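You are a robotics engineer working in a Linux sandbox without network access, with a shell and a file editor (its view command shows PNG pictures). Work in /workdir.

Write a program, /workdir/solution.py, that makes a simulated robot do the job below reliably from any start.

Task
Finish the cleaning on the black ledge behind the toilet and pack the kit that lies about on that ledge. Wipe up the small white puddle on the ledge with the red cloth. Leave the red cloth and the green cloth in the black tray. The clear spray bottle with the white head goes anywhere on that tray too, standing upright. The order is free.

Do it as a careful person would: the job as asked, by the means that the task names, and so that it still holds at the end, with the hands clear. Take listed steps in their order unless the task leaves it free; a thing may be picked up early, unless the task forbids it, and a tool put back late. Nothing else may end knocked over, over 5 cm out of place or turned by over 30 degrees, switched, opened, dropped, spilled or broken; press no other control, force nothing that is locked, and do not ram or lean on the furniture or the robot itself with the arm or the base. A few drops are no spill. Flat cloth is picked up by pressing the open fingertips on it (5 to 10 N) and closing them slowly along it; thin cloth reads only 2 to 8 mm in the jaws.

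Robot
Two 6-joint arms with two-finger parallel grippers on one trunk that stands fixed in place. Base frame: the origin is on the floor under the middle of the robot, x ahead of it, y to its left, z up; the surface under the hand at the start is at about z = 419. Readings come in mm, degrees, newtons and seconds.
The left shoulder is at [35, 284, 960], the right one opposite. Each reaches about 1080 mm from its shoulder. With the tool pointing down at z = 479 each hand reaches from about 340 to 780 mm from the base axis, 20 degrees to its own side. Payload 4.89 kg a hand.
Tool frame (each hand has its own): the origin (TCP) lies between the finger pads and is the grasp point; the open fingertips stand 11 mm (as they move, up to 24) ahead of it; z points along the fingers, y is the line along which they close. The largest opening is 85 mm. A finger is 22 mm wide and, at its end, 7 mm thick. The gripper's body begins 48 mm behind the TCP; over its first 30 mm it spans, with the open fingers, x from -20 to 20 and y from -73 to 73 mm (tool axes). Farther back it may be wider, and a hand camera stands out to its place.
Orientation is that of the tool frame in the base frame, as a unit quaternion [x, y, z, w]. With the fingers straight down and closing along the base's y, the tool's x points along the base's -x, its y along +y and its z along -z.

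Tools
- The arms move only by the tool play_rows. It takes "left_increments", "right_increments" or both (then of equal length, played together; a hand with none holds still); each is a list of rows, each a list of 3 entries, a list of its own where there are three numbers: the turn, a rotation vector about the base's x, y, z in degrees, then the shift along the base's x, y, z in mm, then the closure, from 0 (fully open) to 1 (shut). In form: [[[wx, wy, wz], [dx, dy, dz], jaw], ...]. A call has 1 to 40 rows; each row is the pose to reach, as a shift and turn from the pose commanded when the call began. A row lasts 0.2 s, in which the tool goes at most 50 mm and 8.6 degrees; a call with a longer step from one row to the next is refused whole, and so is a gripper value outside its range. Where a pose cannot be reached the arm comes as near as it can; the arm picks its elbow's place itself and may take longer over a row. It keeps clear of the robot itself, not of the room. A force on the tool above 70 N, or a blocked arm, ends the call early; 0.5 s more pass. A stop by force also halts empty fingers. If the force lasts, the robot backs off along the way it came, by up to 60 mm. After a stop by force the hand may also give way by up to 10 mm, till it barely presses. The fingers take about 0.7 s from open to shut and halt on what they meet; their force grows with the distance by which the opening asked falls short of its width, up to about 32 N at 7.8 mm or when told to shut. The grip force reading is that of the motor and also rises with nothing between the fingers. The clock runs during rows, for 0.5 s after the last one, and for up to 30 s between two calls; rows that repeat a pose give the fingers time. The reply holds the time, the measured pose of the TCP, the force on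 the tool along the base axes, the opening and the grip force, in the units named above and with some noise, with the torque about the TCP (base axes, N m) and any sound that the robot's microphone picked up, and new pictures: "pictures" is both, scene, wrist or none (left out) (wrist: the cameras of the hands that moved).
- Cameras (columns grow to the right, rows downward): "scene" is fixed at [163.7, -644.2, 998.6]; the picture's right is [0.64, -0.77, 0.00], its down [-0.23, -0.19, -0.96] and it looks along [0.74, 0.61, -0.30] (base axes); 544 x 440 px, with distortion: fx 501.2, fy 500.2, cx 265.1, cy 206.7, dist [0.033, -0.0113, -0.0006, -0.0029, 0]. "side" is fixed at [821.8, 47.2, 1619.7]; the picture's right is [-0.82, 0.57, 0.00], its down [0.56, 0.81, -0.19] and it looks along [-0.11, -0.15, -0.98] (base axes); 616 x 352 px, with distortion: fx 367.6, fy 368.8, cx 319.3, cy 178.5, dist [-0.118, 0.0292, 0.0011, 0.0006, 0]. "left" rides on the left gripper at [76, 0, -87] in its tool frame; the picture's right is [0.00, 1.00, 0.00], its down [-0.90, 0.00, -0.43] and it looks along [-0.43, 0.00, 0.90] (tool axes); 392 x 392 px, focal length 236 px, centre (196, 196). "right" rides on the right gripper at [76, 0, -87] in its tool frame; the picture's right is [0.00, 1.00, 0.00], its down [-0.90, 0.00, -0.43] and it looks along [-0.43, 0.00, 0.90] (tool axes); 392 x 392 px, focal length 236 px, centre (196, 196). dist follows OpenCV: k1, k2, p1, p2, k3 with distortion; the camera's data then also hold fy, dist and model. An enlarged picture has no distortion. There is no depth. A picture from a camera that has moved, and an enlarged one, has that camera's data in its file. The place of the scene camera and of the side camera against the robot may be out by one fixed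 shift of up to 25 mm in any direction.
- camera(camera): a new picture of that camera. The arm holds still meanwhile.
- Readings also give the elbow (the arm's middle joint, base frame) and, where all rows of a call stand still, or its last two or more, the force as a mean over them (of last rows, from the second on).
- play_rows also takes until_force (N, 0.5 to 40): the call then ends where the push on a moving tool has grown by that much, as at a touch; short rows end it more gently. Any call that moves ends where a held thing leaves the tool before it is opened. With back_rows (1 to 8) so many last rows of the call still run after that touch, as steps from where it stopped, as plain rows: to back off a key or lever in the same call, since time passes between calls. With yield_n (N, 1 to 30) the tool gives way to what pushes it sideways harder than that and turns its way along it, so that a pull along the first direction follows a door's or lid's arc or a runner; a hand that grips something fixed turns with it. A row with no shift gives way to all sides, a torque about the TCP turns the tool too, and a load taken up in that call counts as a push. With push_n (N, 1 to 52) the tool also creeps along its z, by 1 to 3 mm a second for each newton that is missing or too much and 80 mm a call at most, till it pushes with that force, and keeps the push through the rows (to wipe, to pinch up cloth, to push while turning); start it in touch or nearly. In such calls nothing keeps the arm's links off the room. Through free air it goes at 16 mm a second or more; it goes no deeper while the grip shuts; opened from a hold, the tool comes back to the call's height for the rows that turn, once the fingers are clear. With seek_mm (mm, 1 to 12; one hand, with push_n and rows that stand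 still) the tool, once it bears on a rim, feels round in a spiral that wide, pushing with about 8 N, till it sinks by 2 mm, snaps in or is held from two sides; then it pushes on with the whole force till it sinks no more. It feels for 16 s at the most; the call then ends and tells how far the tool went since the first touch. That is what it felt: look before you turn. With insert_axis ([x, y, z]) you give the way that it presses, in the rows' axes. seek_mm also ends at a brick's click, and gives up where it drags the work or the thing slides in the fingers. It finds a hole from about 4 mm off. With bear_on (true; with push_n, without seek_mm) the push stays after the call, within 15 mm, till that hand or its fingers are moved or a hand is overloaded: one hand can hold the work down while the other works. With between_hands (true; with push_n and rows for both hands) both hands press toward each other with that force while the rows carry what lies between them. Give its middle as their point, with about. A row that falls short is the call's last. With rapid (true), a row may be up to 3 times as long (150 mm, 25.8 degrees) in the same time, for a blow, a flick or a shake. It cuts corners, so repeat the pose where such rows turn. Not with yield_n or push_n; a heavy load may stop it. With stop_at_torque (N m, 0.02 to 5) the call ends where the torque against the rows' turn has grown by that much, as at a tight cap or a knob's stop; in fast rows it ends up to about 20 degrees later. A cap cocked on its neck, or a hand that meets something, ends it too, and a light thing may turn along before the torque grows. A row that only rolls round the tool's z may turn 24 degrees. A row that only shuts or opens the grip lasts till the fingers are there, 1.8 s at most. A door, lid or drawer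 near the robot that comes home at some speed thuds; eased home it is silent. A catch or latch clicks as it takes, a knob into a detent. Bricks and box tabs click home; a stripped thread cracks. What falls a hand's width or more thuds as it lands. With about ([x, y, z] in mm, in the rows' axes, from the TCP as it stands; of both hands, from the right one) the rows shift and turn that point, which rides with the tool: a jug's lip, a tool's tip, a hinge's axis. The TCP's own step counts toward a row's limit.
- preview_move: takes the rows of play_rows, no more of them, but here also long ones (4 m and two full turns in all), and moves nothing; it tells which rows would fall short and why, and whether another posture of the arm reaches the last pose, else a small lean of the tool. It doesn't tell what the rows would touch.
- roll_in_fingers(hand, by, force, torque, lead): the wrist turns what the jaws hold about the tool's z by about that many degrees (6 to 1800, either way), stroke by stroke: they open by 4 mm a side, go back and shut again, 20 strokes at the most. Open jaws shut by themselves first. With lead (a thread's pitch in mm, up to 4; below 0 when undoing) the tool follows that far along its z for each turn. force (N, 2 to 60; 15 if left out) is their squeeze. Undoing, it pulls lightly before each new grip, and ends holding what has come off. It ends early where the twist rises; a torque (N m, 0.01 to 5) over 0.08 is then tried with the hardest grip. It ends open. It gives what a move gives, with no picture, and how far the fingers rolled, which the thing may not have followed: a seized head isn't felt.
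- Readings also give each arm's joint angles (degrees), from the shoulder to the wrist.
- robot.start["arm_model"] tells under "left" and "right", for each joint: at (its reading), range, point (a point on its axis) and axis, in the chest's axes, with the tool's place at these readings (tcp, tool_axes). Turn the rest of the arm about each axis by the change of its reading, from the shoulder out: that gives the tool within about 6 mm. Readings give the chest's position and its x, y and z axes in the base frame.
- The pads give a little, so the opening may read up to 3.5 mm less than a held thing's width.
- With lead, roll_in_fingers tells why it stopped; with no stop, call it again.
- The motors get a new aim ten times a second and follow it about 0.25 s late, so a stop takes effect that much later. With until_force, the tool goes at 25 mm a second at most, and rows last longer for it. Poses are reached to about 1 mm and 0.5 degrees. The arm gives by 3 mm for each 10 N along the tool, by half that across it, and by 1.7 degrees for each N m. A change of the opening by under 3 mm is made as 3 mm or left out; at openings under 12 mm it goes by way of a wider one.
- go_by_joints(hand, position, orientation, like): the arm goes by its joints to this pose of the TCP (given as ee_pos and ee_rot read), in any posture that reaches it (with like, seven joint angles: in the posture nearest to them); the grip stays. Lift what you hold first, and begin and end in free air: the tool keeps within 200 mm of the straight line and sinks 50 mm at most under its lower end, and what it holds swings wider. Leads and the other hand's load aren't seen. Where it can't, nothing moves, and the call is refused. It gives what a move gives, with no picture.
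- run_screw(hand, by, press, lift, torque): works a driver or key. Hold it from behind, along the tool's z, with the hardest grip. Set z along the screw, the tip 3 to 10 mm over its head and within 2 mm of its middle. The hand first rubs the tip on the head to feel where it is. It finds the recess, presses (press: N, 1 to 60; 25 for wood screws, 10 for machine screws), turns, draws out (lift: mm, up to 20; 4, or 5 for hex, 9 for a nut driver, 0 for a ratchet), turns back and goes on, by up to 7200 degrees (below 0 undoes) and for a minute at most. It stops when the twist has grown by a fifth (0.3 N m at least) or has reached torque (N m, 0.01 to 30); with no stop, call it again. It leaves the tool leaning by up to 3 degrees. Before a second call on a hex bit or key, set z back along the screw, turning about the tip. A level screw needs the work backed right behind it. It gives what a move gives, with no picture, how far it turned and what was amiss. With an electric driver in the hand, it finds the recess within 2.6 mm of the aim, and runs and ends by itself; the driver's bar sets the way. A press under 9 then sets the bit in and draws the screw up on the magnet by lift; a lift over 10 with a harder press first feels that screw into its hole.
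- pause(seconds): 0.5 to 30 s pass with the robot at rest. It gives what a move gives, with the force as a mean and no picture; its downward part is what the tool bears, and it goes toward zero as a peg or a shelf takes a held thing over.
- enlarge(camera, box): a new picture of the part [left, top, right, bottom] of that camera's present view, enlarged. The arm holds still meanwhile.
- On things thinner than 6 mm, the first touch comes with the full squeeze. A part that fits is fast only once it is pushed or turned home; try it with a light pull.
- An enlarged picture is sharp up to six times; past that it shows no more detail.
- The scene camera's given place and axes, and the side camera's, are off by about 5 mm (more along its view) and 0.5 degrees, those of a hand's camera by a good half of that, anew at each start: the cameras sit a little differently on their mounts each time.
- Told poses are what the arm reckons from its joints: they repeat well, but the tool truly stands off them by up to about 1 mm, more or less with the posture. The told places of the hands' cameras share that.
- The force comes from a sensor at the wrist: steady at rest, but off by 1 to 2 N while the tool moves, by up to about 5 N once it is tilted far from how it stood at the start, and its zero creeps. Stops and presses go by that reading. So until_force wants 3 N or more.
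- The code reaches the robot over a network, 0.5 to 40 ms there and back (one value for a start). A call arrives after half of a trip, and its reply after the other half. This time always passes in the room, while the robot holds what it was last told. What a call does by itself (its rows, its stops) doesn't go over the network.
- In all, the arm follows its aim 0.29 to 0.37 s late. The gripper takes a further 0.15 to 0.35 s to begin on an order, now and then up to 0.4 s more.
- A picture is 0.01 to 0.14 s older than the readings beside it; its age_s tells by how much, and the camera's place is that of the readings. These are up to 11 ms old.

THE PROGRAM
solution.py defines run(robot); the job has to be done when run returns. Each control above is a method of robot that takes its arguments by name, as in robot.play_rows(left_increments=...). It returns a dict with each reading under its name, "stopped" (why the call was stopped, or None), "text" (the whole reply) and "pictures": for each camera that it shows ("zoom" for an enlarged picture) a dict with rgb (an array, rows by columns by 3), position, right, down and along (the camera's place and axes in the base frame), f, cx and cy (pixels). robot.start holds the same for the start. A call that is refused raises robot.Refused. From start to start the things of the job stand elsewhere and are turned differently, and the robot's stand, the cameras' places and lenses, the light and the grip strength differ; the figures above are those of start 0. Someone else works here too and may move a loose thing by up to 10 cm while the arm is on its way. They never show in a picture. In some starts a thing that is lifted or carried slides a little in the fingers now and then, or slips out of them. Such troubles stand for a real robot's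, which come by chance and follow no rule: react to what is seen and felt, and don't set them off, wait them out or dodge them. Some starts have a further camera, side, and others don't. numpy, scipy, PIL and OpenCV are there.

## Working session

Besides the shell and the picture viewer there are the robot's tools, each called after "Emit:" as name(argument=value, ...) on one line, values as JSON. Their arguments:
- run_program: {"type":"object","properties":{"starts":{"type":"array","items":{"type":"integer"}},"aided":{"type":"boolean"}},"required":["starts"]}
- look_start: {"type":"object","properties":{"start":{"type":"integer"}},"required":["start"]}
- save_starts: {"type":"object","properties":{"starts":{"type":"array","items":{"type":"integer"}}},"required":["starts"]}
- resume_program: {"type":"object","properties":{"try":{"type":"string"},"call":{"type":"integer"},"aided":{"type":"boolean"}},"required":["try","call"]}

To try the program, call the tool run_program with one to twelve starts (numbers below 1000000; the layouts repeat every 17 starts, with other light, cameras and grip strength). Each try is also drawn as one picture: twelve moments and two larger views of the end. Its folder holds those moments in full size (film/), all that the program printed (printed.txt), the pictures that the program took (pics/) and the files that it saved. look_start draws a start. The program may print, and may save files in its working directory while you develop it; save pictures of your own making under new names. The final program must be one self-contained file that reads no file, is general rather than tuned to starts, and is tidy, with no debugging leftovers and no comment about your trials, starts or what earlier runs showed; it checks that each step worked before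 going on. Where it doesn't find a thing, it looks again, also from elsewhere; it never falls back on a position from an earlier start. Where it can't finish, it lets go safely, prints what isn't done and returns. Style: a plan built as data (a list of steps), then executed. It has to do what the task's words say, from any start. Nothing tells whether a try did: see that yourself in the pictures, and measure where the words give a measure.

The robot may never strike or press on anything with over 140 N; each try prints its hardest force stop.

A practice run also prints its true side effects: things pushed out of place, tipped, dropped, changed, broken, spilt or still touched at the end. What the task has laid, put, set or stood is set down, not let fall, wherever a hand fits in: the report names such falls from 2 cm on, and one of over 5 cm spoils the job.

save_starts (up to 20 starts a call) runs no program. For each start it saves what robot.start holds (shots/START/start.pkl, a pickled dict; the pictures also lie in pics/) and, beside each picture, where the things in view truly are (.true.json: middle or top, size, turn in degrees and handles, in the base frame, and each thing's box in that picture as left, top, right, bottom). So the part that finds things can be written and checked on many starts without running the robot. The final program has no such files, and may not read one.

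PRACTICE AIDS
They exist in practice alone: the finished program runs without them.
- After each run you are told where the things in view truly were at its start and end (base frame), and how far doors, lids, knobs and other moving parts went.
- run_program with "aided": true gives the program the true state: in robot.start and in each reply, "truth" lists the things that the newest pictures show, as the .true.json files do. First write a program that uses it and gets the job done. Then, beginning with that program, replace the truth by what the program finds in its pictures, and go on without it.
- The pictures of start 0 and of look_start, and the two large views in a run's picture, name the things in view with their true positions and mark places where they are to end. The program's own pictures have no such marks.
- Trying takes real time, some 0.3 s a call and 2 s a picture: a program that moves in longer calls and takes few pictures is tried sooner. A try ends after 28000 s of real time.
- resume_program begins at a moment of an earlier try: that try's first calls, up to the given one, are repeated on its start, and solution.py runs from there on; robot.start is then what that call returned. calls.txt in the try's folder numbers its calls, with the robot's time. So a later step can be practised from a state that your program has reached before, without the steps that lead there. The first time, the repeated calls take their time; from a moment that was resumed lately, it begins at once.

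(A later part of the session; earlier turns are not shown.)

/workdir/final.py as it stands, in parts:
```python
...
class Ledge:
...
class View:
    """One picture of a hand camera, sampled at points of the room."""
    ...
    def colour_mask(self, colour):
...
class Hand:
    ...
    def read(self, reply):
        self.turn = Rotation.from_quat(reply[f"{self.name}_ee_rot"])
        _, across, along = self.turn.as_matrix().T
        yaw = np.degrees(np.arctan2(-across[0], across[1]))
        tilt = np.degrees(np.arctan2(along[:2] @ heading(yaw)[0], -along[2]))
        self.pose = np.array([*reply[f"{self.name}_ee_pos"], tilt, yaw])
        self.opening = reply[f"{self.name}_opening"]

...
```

View /workdir/runs/008_start34/film.png

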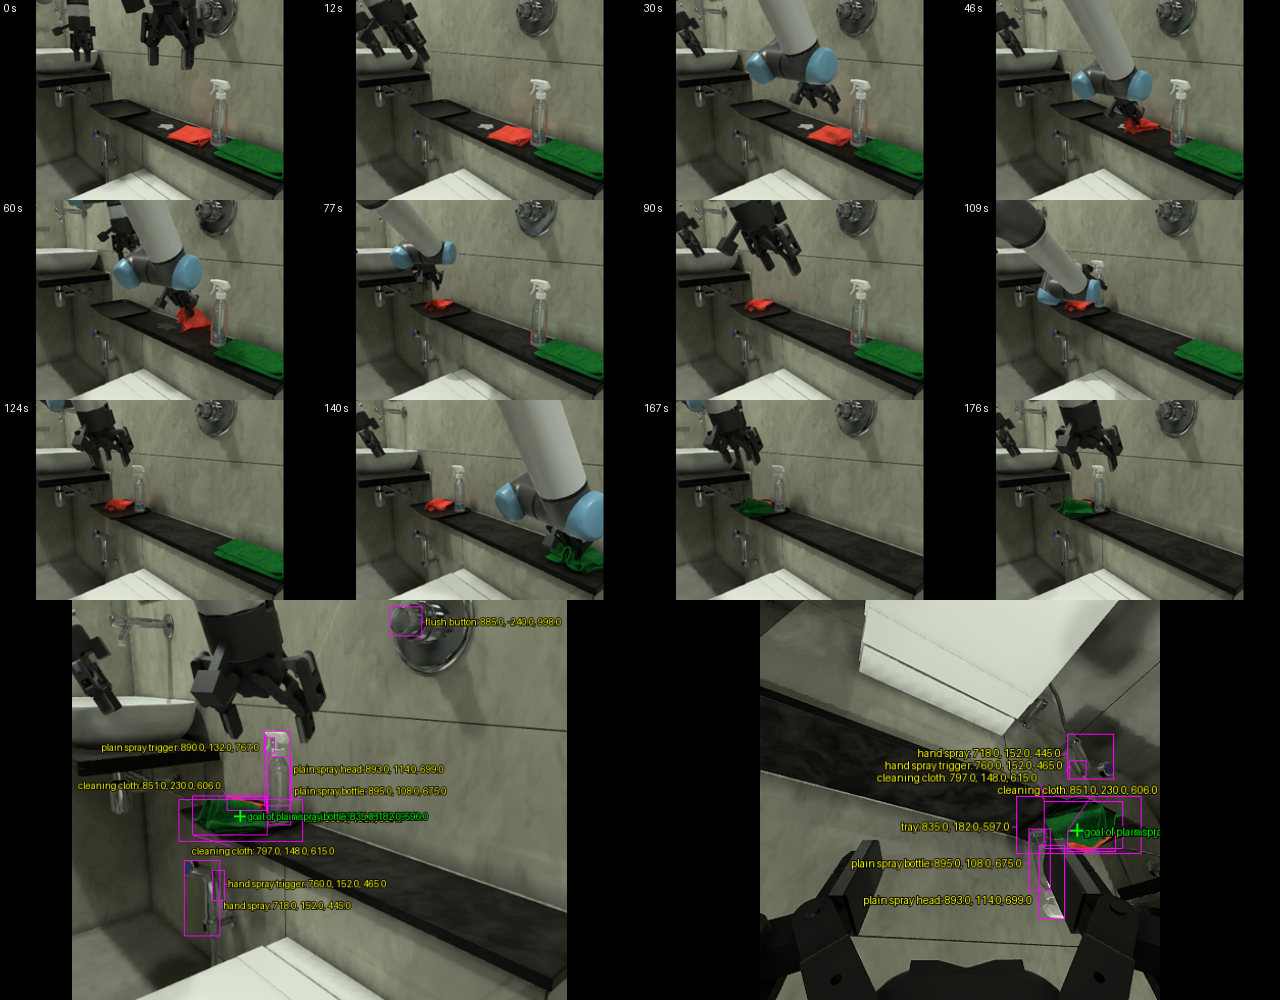

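```bash
cd /workdir && cut -c1-190 runs/008_start34/log.txt | sed 's/  */ /g' | grep -v 'travel<look\|travel<stand_by'; ls runs/008_start34/film
```

```text
[ 0] ** find the ledge and the tray
[ 3] #1 t=2.5 l locate_ledge<survey<<module> n=9 [559.8 300.3 870.2 30. -0.1] F=[-0.1, 1.7, -1.5] o=85.2 
[ 5] #2 t=4.3 r locate_ledge<survey<<module> n=6 [ 559.8 -300. 869.6 30.1 -0.3] F=[0.2, 1.0, -1.2] o=85.2 
[ 7] #3 t=5.4 r locate_ledge<survey<<module> n=2 [ 559.9 -340.2 870.7 30. 0.4] F=[0.2, 1.5, -1.8] o=85.2 
[ 8] #4 look p01_r_locate_ledge
[ 10] #5 t=7.1 r locate_ledge<survey<<module> n=5 [ 560.5 -159.6 870. 29.9 -0.1] F=[0.0, 1.0, -1.8] o=85.2 
[ 11] #6 look p02_r_locate_ledge
[ 11] find_puddle Patch(c=[ 857.2 -111.3] yaw=27 half=[27.1 27.1] anchor=[ 831.5 -111.3])
[ 11] find_puddle Patch(c=[ 859.2 -109.9] yaw=25 half=[27.5 27.9] anchor=[ 832.5 -109.9])
[ 11] find_ledge Ledge(585.6 945.5 -551.5)
[ 14] #7 t=9.5 l travel<locate_tray<survey n=8 [765. 150.9 835.7 10. 0.1] F=[-0.1, 0.7, -0.3] o=85.2 
[ 14] #8 look p03_l_locate_tray
[ 15] fit_tray Tray([840.5 182. ] 85.9), 42.795464
[ 24] #10 t=14.7 r travel<locate<survey n=10 [ 764.9 -461.6 835.1 9.9 -0.1] F=[0.3, 0.8, -0.2] o=85.2 
[ 24] #11 look p04_r_locate
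[ 24] find_cloth ['green'] Patch(c=[ 865.1 -459.1] yaw=1 half=[67.8 97.4] anchor=[ 799.5 -459.1]), True
[ 26] #12 t=16.6 r travel<locate<survey n=6 [ 576. -461.1 855.9 30. -0.2] F=[0.4, 1.4, -1.7] o=85.2 
[ 27] #13 look p05_r_locate
[ 27] find_bottle None
[ 30] #14 t=18.7 r travel<locate<survey n=6 [ 575.6 -257.2 855.2 30.2 0.2] F=[0.3, 1.1, -1.7] o=85.2 
[ 31] #15 look p06_r_locate
[ 31] find_bottle [ 870.1 -333.9 585.6]
[ 34] #16 t=21.2 r travel<locate<survey n=8 [ 765.5 -462.4 835.7 9.8 0. ] F=[-0.2, 0.7, -0.2] o=85.2 
[ 35] #17 look p07_r_locate
[ 35] find_cloth ['red'] Patch(c=[ 857.7 -242.2] yaw=13 half=[66.7 63. ] anchor=[ 795.5 -242.2]), False
[ 38] #18 t=23.6 r travel<locate<survey n=8 [ 765. -241.2 835.9 10.4 -0. ] F=[-0.3, 0.1, -0.6] o=85.2 
[ 38] #19 look p08_r_locate
[ 38] find_cloth ['red'] Patch(c=[ 860.6 -241.1] yaw=12 half=[65.3 63.8] anchor=[ 797.2 -241.1]), True
[ 38] ** wipe up the puddle with the red cloth
[ 39] #20 t=24.7 r travel<locate<wipe n=2 [ 765.2 -241.4 835.9 9.8 -0. ] F=[0.3, 0.2, -0.4] o=85.2 
[ 40] #21 look p09_r_locate
[ 40] find_cloth ['red'] Patch(c=[ 861. -241.3] yaw=12 half=[65.4 63.9] anchor=[ 797.5 -241.3]), True
[ 43] #22 t=26.8 r travel<locate_puddle<wipe n=7 [765.7 -29.4 835.3 9.9 -0.1] F=[-0.1, 0.1, -0.8] o=85.2 
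[ 44] #23 look p10_r_locate_puddle
[ 44] find_puddle Patch(c=[ 860.4 -109.7] yaw=25 half=[27. 28.1] anchor=[ 834.5 -109.7])
[ 48] #24 t=29.9 r travel<pinch<take n=8 [ 819. -234.4 699.8 29.9 0. ] F=[-0.4, 1.8, -1.4] o=85.2 
[ 49] #25 look p11_r_pinch
[ 49] find_cloth ['red'] Patch(c=[ 861.7 -242. ] yaw=12 half=[65.4 63.9] anchor=[ 797.5 -242. ]), True
[ 51] #26 t=31.6 r pinch<take<hold_with n=5 [ 839.5 -232.7 634.7 30.3 0.1] F=[0.3, 1.1, -1.3] o=85.2 
[ 68] #27 t=33.8 r feel_down<pinch<take n=12 [ 839.6 -232.1 609.1 30.3 -0. ] F=[0.2, 1.5, 1.2] o=85.2 stopped in row 8 (right hand): the force on the tool changed by as much as was ask
[ 174] #28 t=39.6 r grip<pinch<take n=11 [ 840.3 -232.7 620. 30.6 -0. ] F=[0.6, 1.1, 7.5] o=9.5 
[ 200] #29 t=41.3 r take<hold_with<wipe n=5 [ 838. -233.3 676.4 29.4 0.1] F=[0.4, 1.5, -2.2] o=9.5 
[ 227] #30 t=42.8 r travel<wipe<<module> n=4 [ 849.7 -160.6 684.7 25.2 -0.1] F=[-0.1, 0.8, -1.7] o=9.5 
[ 252] #31 t=44.2 r wipe<<module><_run_code n=4 [ 851.1 -160.9 629. 25. -0.1] F=[0.2, 1.3, -1.1] o=9.5 
[ 276] #32 t=45.6 r feel_down<wipe<<module> n=9 [ 852. -160.5 623. 25. -0.1] F=[-0.3, 1.4, 1.0] o=9.5 stopped in row 4 (right hand): the force on the tool changed by as much as was a
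[ 385] #33 t=54.2 r wipe<<module><_run_code n=40 [ 849.8 -158.9 620.9 25.3 0.1] F=[-0.2, 3.7, 5.4] o=9.5 
[ 404] #34 t=56.1 r wipe<<module><_run_code n=6 [ 849.7 -160.9 701.9 25. 0.2] F=[0.1, 1.4, -1.6] o=9.5 
[ 422] #35 t=57.8 r travel<wipe<<module> n=5 [ 838.9 -233.2 684.6 30. -0.2] F=[-0.1, 1.8, -1.7] o=9.5 
[ 444] #36 t=60.0 l travel<wipe<<module> n=8 [765.4 -3.5 835.9 10. -0.2] F=[-0.2, 0.5, -0.5] o=85.2 
[ 445] #37 look p12_l_wipe
[ 445] liquid_left 0
[ 445] ** lay the red cloth in the tray
[ 465] #38 t=62.0 l travel<locate_tray<pack n=6 [765.6 182.1 835.7 10.1 0.2] F=[-0.1, 0.5, -1.0] o=85.2 
[ 466] #39 look p13_l_locate_tray
[ 466] fit_tray Tray([840.5 181.7] 85.9), 42.279774
[ 467] packing ['red'] -1, [830.7 202.9 633.6 30. 40. ]
[ 467] packing ['red'] -1, [830.7 202.9 633.6 30. 40. ]
[ 583] #41 t=70.1 r travel<pack<<module> n=17 [830.4 202.2 699.7 30.3 39.8] F=[-0.6, 1.4, -1.9] o=9.2 
[ 584] #42 look p14_l_check_tray
[ 584] fit_tray Tray([848.5 174.2] 86.5), 15.178487
[ 613] #43 t=71.8 r set_down<pack<<module> n=4 [830.8 203.6 664.2 29.8 40.1] F=[-0.7, 1.5, -2.0] o=9.2 
[ 658] #44 t=73.6 r feel_down<set_down<pack n=6 [831.1 203.1 634. 29.8 40.1] F=[0.3, 1.9, -1.2] o=9.2 
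[ 685] #45 t=75.7 r grip<release<set_down n=4 [831.1 203. 633.6 29.8 40.5] F=[-0.5, 1.6, -1.0] o=42.3 
[ 695] #46 t=77.3 r release<set_down<pack n=5 [810.6 203.4 703.9 29.8 40.5] F=[-0.2, 1.9, -1.5] o=42.3 
[ 696] #47 t=78.8 r grip<release<set_down n=1 [810.7 203.3 703.9 29.8 40.5] F=[-0.1, 1.7, -1.3] o=85.2 
[ 700] #49 t=84.0 l travel<locate<pack n=8 [765.4 210.8 835.5 9.8 -0. ] F=[-0.7, 1.1, -1.1] o=85.2 
[ 701] #50 look p15_l_locate
[ 701] find_cloth ['red'] Patch(c=[868.1 215.9] yaw=39 half=[67.2 57.9] anchor=[799.5 215.9]), True
[ 701] ** stand the spray bottle on the tray
[ 702] #51 t=85.4 l travel<locate_tray<pack n=3 [765.4 182. 835.2 10.1 -0.1] F=[-0.2, 1.3, -0.4] o=85.2 
[ 702] #52 look p16_l_locate_tray
[ 703] fit_tray Tray([841. 181.6] 85.7), 42.68834
[ 707] #54 t=90.2 r travel<locate<pack n=7 [ 574.9 -334.5 855.7 29.9 -0.1] F=[0.0, 1.2, -1.4] o=85.2 
[ 707] #55 look p17_r_locate
[ 708] find_bottle [ 869.9 -334.3 585.6]
[ 708] packing ['bottle'] -1, [895.6 107.3 684.6 60. 8. ]
[ 711] #56 t=93.3 r travel<clasp<take n=9 [ 757.5 -268.4 755.4 60. -29.9] F=[-0.8, 0.0, -3.4] o=85.2 
[ 711] #57 look p18_r_clasp
[ 711] find_bottle [ 871.4 -334.3 585.6]
[ 713] #58 t=95.3 r travel<clasp<take n=6 [ 777.2 -334.3 736. 60.3 -0.2] F=[-0.9, 2.3, -3.8] o=85.2 
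[ 713] #59 look p19_r_clasp
[ 713] find_bottle [ 873.6 -333.6 585.6]
[ 714] find_bottle [ 871.3 -333.9 585.6]
[ 716] #60 t=97.7 r clasp<take<hold_with n=7 [ 871.2 -333.8 681. 59.6 -0.2] F=[-1.4, 1.6, -3.5] o=85.2 
[ 719] #61 t=100.5 r grip<clasp<take n=6 [ 871. -333.8 681.3 59.6 -0.2] F=[-1.6, 1.7, -3.3] o=45.2 
[ 722] #62 t=101.6 r take<hold_with<pack n=2 [ 871.2 -334.7 691.7 60. 0.3] F=[-0.6, 2.2, -5.1] o=45.2 
[ 722] packing ['bottle'] -1, [895.6 107.3 684.6 60. 8. ]
[ 737] #64 t=109.5 r travel<pack<<module> n=25 [895.3 108. 706.7 60.2 7.8] F=[-0.8, 2.1, -5.5] o=44.9 
[ 738] #65 look p20_l_check_tray
[ 738] fit_tray Tray([850.5 172.8] 86.5), 17.623312
[ 742] #66 t=111.6 r feel_down<set_down<pack n=8 [896.1 108.2 685.7 60.2 7.8] F=[-1.1, 2.5, -3.5] o=44.9 stopped in row 7 (right hand): the force on the tool changed by as much as was ask
[ 746] #67 t=114.5 r grip<release<set_down n=5 [895.1 107.8 685.3 59.8 7.9] F=[-1.1, 2.3, -4.0] o=85.2 
[ 747] #68 t=116.4 r release<set_down<pack n=6 [801.9 94.6 741.3 60. 7.9] F=[-1.0, 2.1, -4.1] o=85.2 
[ 752] #70 t=121.9 l travel<locate<pack n=9 [575.5 108. 855.2 30.1 -0.1] F=[-0.3, 2.0, -1.3] o=85.2 
[ 753] #71 look p21_l_locate
[ 753] find_bottle [899.1 109.6 589.6]
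[ 753] ** lay the green cloth in the tray
[ 754] #72 t=124.1 l travel<locate_tray<pack n=6 [765.7 181.9 836. 10. 0.1] F=[-0.5, 0.6, -0.8] o=85.2 
[ 755] #73 look p22_l_locate_tray
[ 755] fit_tray Tray([841. 181.7] 85.7), 42.618595
[ 760] #75 t=129.2 r travel<locate<pack n=9 [ 765.4 -459.2 835.5 10. 0. ] F=[0.0, 0.4, -0.1] o=85.2 
[ 760] #76 look p23_r_locate
[ 760] find_cloth ['green'] Patch(c=[ 865.3 -459.5] yaw=2 half=[67.7 97.2] anchor=[ 801.5 -459.5]), True
[ 760] packing ['green'] -1, [785. 156.8 642.2 25. -8. ]
[ 762] #77 t=131.4 r travel<pinch<take n=5 [ 831.4 -459.4 699.7 25.1 -0.4] F=[0.3, 0.8, -1.5] o=85.2 
[ 763] #78 look p24_r_pinch
[ 763] find_cloth ['green'] Patch(c=[ 866.5 -461.2] yaw=3 half=[66.9 99.8] anchor=[ 803.5 -461.2]), True
[ 764] #79 t=133.1 r pinch<take<hold_with n=5 [ 851.7 -459.3 634.9 25.2 0.2] F=[0.4, 1.1, -1.3] o=85.2 
[ 774] #80 t=135.1 r feel_down<pinch<take n=12 [ 851.8 -459.4 613.4 25.2 0.2] F=[0.1, 1.0, 2.1] o=85.2 stopped in row 7 (right hand): the force on the tool changed by as much as was as
[ 837] #81 t=140.1 r grip<pinch<take n=11 [ 852.5 -459.7 624.2 25.5 0.4] F=[1.2, 1.4, 8.2] o=14.8 
[ 868] #82 t=141.8 r take<hold_with<pack n=5 [ 850.2 -459.3 697.1 24.8 -0.3] F=[0.3, 1.6, -1.7] o=14.5 
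[ 868] packing ['green'] -1, [785. 156.8 642.1 25. -8. ]
[ 991] #84 t=149.5 r travel<pack<<module> n=25 [784.7 157.2 760.8 24.6 -7.7] F=[0.2, 0.8, -1.6] o=14.5 
[ 993] #85 look p25_l_check_tray
[ 993] fit_tray Tray([849.5 177.4] 85.5), 16.121964
[1034] #86 t=151.8 r set_down<pack<<module> n=7 [785.5 157.1 672.1 25. -8.3] F=[0.2, 1.3, -1.1] o=14.5 
[1073] #87 t=153.6 r feel_down<set_down<pack n=6 [785.1 156.9 642.9 25.4 -8.1] F=[0.3, 0.6, -0.8] o=14.5 
[1112] #88 t=156.3 r grip<release<set_down n=4 [785.2 156.7 642.7 25.3 -8.1] F=[0.8, 0.7, -1.4] o=42.8 
[1126] #89 t=158.0 r release<set_down<pack n=5 [765.2 156.6 712.1 25.3 -8.1] F=[0.5, 0.9, -1.7] o=42.8 
[1129] #90 t=160.1 r grip<release<set_down n=1 [765.4 156.3 712.2 24.9 -8.2] F=[0.4, 0.8, -1.6] o=84.8 
[1135] #92 t=165.4 l travel<locate<pack n=9 [765. 155.2 835.4 10.1 -0.4] F=[0.1, 0.9, 0.0] o=85.2 
[1135] #93 look p26_l_locate
[1135] find_cloth ['green'] Patch(c=[808.9 148.7] yaw=12 half=[75.5 76.5] anchor=[739.5 148.7]), True
[1137] #94 t=166.8 l travel<locate_tray<review n=3 [765.4 181.5 835.5 9.8 0.2] F=[0.1, 0.2, -0.6] o=85.2 
[1137] #95 look p27_l_locate_tray
[1138] fit_tray Tray([839.5 182.4] 84.7), 38.761734
[1139] #96 t=168.3 l travel<locate<review n=2 [765.9 216.1 836.4 9.8 0.2] F=[0.4, -0.1, -0.8] o=85.2 
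[1139] #97 look p28_l_locate
[1139] find_cloth ['red'] Patch(c=[869. 240.5] yaw=-21 half=[75.1 47.2] anchor=[791.5 240.5]), True
[1141] #98 t=169.6 l travel<locate<review n=3 [764.9 149. 835.2 10.4 -0.3] F=[0.2, 1.4, -1.1] o=85.2 
[1141] #99 look p29_l_locate
[1141] find_cloth ['green'] Patch(c=[809.1 148.9] yaw=11 half=[75.8 76.7] anchor=[739.5 148.9]), True
[1144] #101 t=172.8 l travel<locate<review n=6 [575.5 108.4 855.3 30.1 -0.1] F=[0.3, 1.8, -1.7] o=85.2 
[1145] #102 look p30_l_locate
[1145] find_bottle [905.4 108.1 589.6]
[1149] ** All done.
00_0s.png
01_12s.png
02_30s.png
03_46s.png
04_60s.png
05_77s.png
06_90s.png
07_109s.png
08_124s.png
09_140s.png
10_167s.png
11_176s.png
```

```bash
cd /workdir && cat > ends.py <<'E'
# ends.py RUNPREFIX : last overhead look + last slanting look + scene end view per start
import sys,glob,cv2,numpy as np,re
rows=[]
for r in sorted(sum([glob.glob(f'runs/{a}*') for a in sys.argv[1:]],[])):
    P=sorted(glob.glob(r+'/p[0-9]*.png'),key=lambda f:int(re.search(r'/p(\d+)',f)[1])) or sorted(glob.glob(r+'/pics/*.png'))
    a=cv2.imread(P[-2])[::-1,::-1][100:300,70:320]; b=cv2.imread(P[-1])[::-1,::-1][90:250,96:296]
    s=cv2.imread(sorted(glob.glob(r+'/film/*.png'))[-1]); s=s[120:400,40:390]
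    ims=[cv2.resize(i,(325,260),interpolation=cv2.INTER_CUBIC) for i in(a,b,s)]
    im=(255*(np.hstack(ims)/255.)**0.6).astype(np.uint8); cv2.putText(im,r[5:],(4,16),0,0.55,(0,255,255),1); rows.append(im)
while len(rows)%2: rows.append(rows[0]*0)
cv2.imwrite('v/a.png',np.vstack([np.hstack(rows[i:i+2]) for i in range(0,len(rows),2)]))
E
python3 ends.py 008; for s in 37 47 52; do echo == $s; grep -h 'find_cloth\|packing\|relay\|fit_tray\|liquid\|find_ledge\|\*\*' runs/008_start$s/log.txt | sed 's/  */ /g; s/anchor.*//' | cut -c1-110 | awk 'NR>7' ; done
```

```text
== 37
[ 37] find_cloth ['red'] Patch(c=[ 957.6 -143.6] yaw=11 half=[65.5 63.6] 
[ 50] find_cloth ['red'] Patch(c=[ 956.3 -145.7] yaw=12 half=[64.6 63.2] 
[ 481] liquid_left 0
[ 481] ** lay the red cloth in the tray
[ 505] fit_tray Tray([916.9 273.7] -1.4), 51.758106
[ 506] packing ['red'] 1, [945.9 320.5 636.3 25. 0. ]
[ 507] relay [921.9 18. 632.3 30. 0. ]
[ 709] find_cloth ['red'] Patch(c=[950.6 13.6] yaw=0 half=[63. 59.] 
[ 710] find_cloth ['red'] Patch(c=[952.2 13. ] yaw=0 half=[65. 61.] 
[ 789] packing ['red'] 1, [953.9 312.5 636.3 25. 0. ]
[ 863] fit_tray Tray([915.4 259.6] -2.8), 31.799875
[ 961] find_cloth ['red'] Patch(c=[975. 314.7] yaw=-8 half=[66.4 57.6] 
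[ 961] ** stand the spray bottle on the tray
[ 963] fit_tray Tray([916.9 273.5] -1.4), 51.880043
[ 967] packing ['bottle'] 1, [975.4 212.1 687.3 60. 0. ]
[ 983] relay [923.9 10. 683.3 60. 0. ]
[1026] packing ['bottle'] 1, [975.4 212.1 687.3 60. 0. ]
[1038] fit_tray Tray([915.9 259.6] -2.9), 25.691023
[1052] ** lay the green cloth in the tray
[1055] fit_tray Tray([916.9 274.2] -0.9), 46.994984
[1059] find_cloth ['green'] Patch(c=[ 960.3 -362.7] yaw=1 half=[66.1 96.9] 
[1060] packing ['green'] 1, [852.9 275. 644.8 25. 0. ]
[1062] find_cloth ['green'] Patch(c=[ 961.4 -365.1] yaw=3 half=[66.8 99.1] 
[1182] relay [929.9 20. 640.8 30. 0. ]
[1366] find_cloth ['green'] Patch(c=[950.9 22. ] yaw=5 half=[71.4 87.2] 
[1369] find_cloth ['green'] Patch(c=[952.8 21.2] yaw=7 half=[75.2 88.9] 
[1487] packing ['green'] 1, [852.7 265. 640.3 25. 0. ]
[1577] fit_tray Tray([915.4 259.6] 177.6), 28.358496
[1701] find_cloth ['green'] Patch(c=[860.7 261. ] yaw=34 half=[76.6 71.2] 
[1703] fit_tray Tray([916.4 273.4] -0.9), 44.274704
[1705] find_cloth ['red'] Patch(c=[978.1 316.7] yaw=0 half=[63. 59.] 
[1707] find_cloth ['green'] Patch(c=[861. 261.2] yaw=34 half=[76.6 71.3] 
[1714] ** All done.
== 47
[ 35] find_cloth ['red'] Patch(c=[ 959.2 -294.1] yaw=11 half=[65.1 79.4] 
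[ 43] find_cloth ['red'] Patch(c=[ 955.3 -291.7] yaw=12 half=[64.5 62.3] 
[ 430] liquid_left 0
[ 430] ** lay the red cloth in the tray
[ 447] fit_tray Tray([912.4 45.6] 84.2), 33.57707
[ 448] packing ['red'] -1, [903. 86. 639.1 30. 16. ]
[ 448] packing ['red'] -1, [903. 86. 639.1 30. 16. ]
[ 557] fit_tray Tray([913.9 44.9] 84.9), 28.597157
[ 651] find_cloth ['red'] Patch(c=[944. 80.4] yaw=31 half=[66.7 55.4] 
[ 651] ** stand the spray bottle on the tray
[ 655] fit_tray Tray([912.9 46.6] 85.3), 34.252033
[ 661] packing ['bottle'] -1, [966.1 -38. 687.6 60. 0. ]
[ 677] packing ['bottle'] -1, [966.1 -38. 687.6 60. 0. ]
[ 691] fit_tray Tray([915.4 45.3] 85.2), 29.223356
[ 704] ** lay the green cloth in the tray
[ 708] fit_tray Tray([912.9 45.9] 84.0), 34.225525
[ 712] find_cloth ['green'] Patch(c=[ 962.1 -509.9] yaw=1 half=[67.2 96.9] 
[ 712] packing ['green'] -1, [872.3 80.8 645.1 30. -8. ]
[ 715] find_cloth ['green'] Patch(c=[ 961.1 -510.8] yaw=3 half=[66.3 97.9] 
[ 796] packing ['green'] -1, [872.3 80.8 645.1 30. -8. ]
[ 921] fit_tray Tray([914.4 45.1] 84.9), 27.987263
[1079] find_cloth ['green'] Patch(c=[903.1 86.9] yaw=2 half=[76.7 76.8] 
[1083] fit_tray Tray([912.9 45.9] 86.0), 34.733215
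[1085] find_cloth ['red'] Patch(c=[991.5 73.7] yaw=-4 half=[21.4 49.2] 
[1086] find_cloth ['green'] Patch(c=[902.5 86.6] yaw=3 half=[76.7 76.6] 
[1094] ** All done.
== 52
[ 34] find_cloth ['red'] Patch(c=[ 906. -237.4] yaw=11 half=[65.3 63.3] 
[ 42] find_cloth ['red'] Patch(c=[ 903.2 -238.5] yaw=12 half=[64.2 62.4] 
[ 459] liquid_left 0
[ 459] ** lay the red cloth in the tray
[ 479] fit_tray Tray([869.7 158.7] 81.8), 30.117073
[ 480] packing ['red'] -1, [860.2 107.4 637.5 30. -8. ]
[ 481] packing ['red'] -1, [860.2 107.4 637.5 30. -8. ]
[ 595] fit_tray Tray([869.2 164.3] 83.2), 21.888538
[ 705] find_cloth ['red'] Patch(c=[898.1 111.5] yaw=0 half=[67. 57.] 
[ 705] ** stand the spray bottle on the tray
[ 707] fit_tray Tray([870.2 158.8] 82.0), 30.520435
[ 711] packing ['bottle'] 1, [940.7 229.7 688.5 60. 8. ]
[ 726] relay [878.2 -30. 684.5 60. 0. ]
[ 760] packing ['bottle'] 1, [940.7 229.7 688.5 60. 8. ]
[ 771] fit_tray Tray([860.7 161.5] 82.2), 24.634842
[ 785] ** lay the green cloth in the tray
[ 788] fit_tray Tray([869.7 158.6] 81.5), 31.123537
[ 793] find_cloth ['green'] Patch(c=[ 910.7 -456. ] yaw=1 half=[67.6 97. ] 
[ 793] packing ['green'] -1, [821.7 135.3 646. 30. -8. ]
[ 796] find_cloth ['green'] Patch(c=[ 909.5 -457.8] yaw=2 half=[66.4 98.2] 
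[ 892] packing ['green'] -1, [821.7 135.3 646. 30. -8. ]
[1002] fit_tray Tray([868.7 164.3] 83.0), 20.606213
[1161] find_cloth ['green'] Patch(c=[860.1 137. ] yaw=-11 half=[77.7 64.5] 
[1163] fit_tray Tray([870.7 159.4] 82.2), 30.745478
[1167] find_cloth ['red'] Patch(c=[926.8 84.9] yaw=24 half=[71. 35.5] 
[1169] find_cloth ['green'] Patch(c=[860. 137.] yaw=-11 half=[77.4 64.3] 
[1175] ** All done.
```

View /workdir/v/a.png

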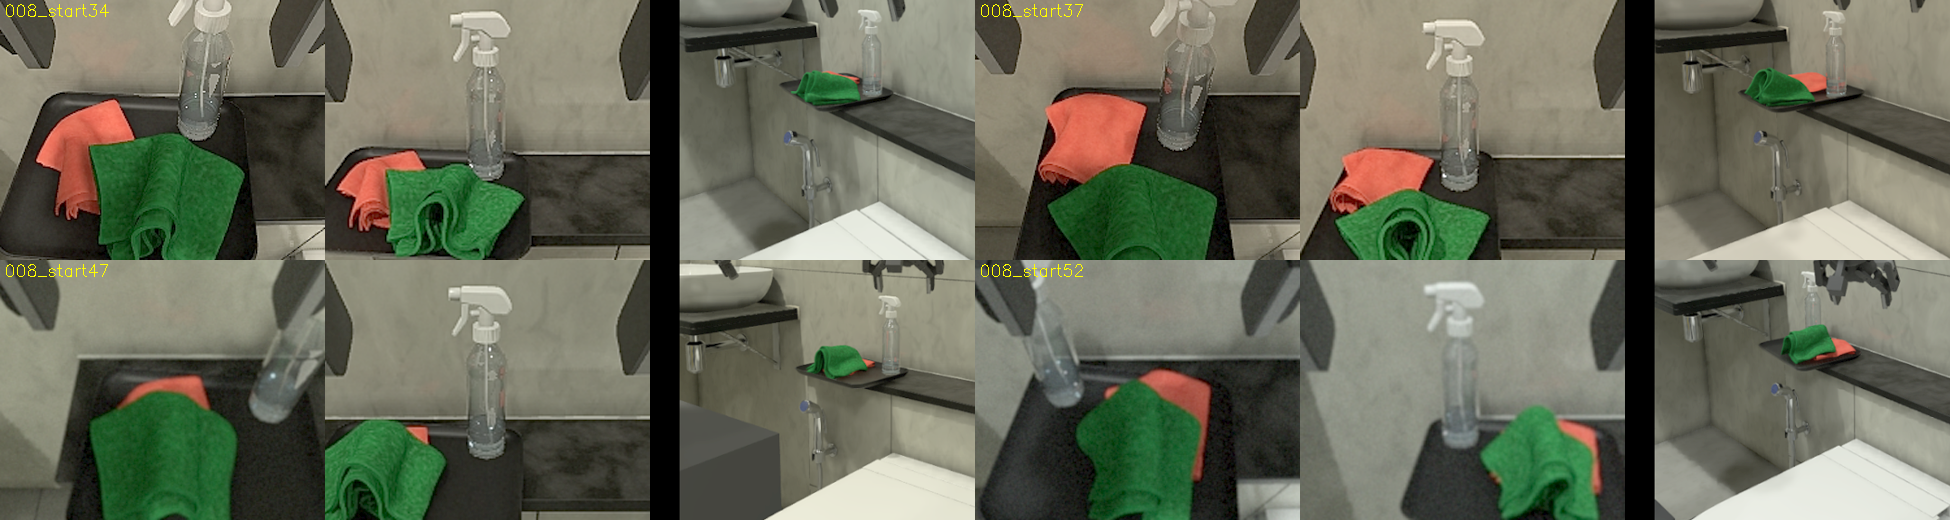

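```bash
cd /workdir && grep -h 'look p\|find_cloth' runs/008_start47/log.txt | sed -n 8,20p | cut -c1-120; cat > t10.py <<'E'
import glob,pickle,sys
exec(''.join(open(f'src/{n}.py').read() for n in('a_head','b_vision')))
ims=[]
for f,L in [(f,Ledge(589,1043,-598)) for f in sorted(glob.glob('runs/008_start47/p0[7-9]*.pkl')+glob.glob('runs/008_start47/p10*.pkl'))]:
    p=pickle.load(open(f,'rb'))[0]; v=View(p); m=v.colour_mask('red')
    im=p['rgb'][:,:,::-1].copy(); c,_=cv2.findContours(m.astype(np.uint8),cv2.RETR_LIST,cv2.CHAIN_APPROX_NONE); cv2.drawContours(im,c,-1,(255,255,0),1); ims.append(im)
cv2.imwrite('v/a.png',np.hstack(ims))
E
python3 t10.py
```

```text
[  30]     find_cloth ['red'] Patch(c=[ 955.2 -292.1] yaw=12 half=[66.3 62.8] anchor=[ 892.9 -292.1]), False
[  33] #17 look p07_r_locate
[  33]     find_cloth ['red'] Patch(c=[ 957.9 -291.3] yaw=11 half=[65.3 63.5] anchor=[ 893.5 -291.3]), True
[  35] #19 look p08_r_locate
[  35]     find_cloth ['red'] Patch(c=[ 959.2 -294.1] yaw=11 half=[65.1 79.4] anchor=[ 894.9 -294.1]), True
[  39] #21 look p09_r_locate_puddle
[  43] #23 look p10_r_pinch
[  43]     find_cloth ['red'] Patch(c=[ 955.3 -291.7] yaw=12 half=[64.5 62.3] anchor=[ 892.9 -291.7]), True
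[ 430] #35 look p11_l_wipe
[ 447] #37 look p12_l_locate_tray
[ 556] #40 look p13_l_check_tray
[ 651] #48 look p14_l_locate
[ 651]     find_cloth ['red'] Patch(c=[944.   80.4] yaw=31 half=[66.7 55.4] anchor=[876.9  80.4]), True
```

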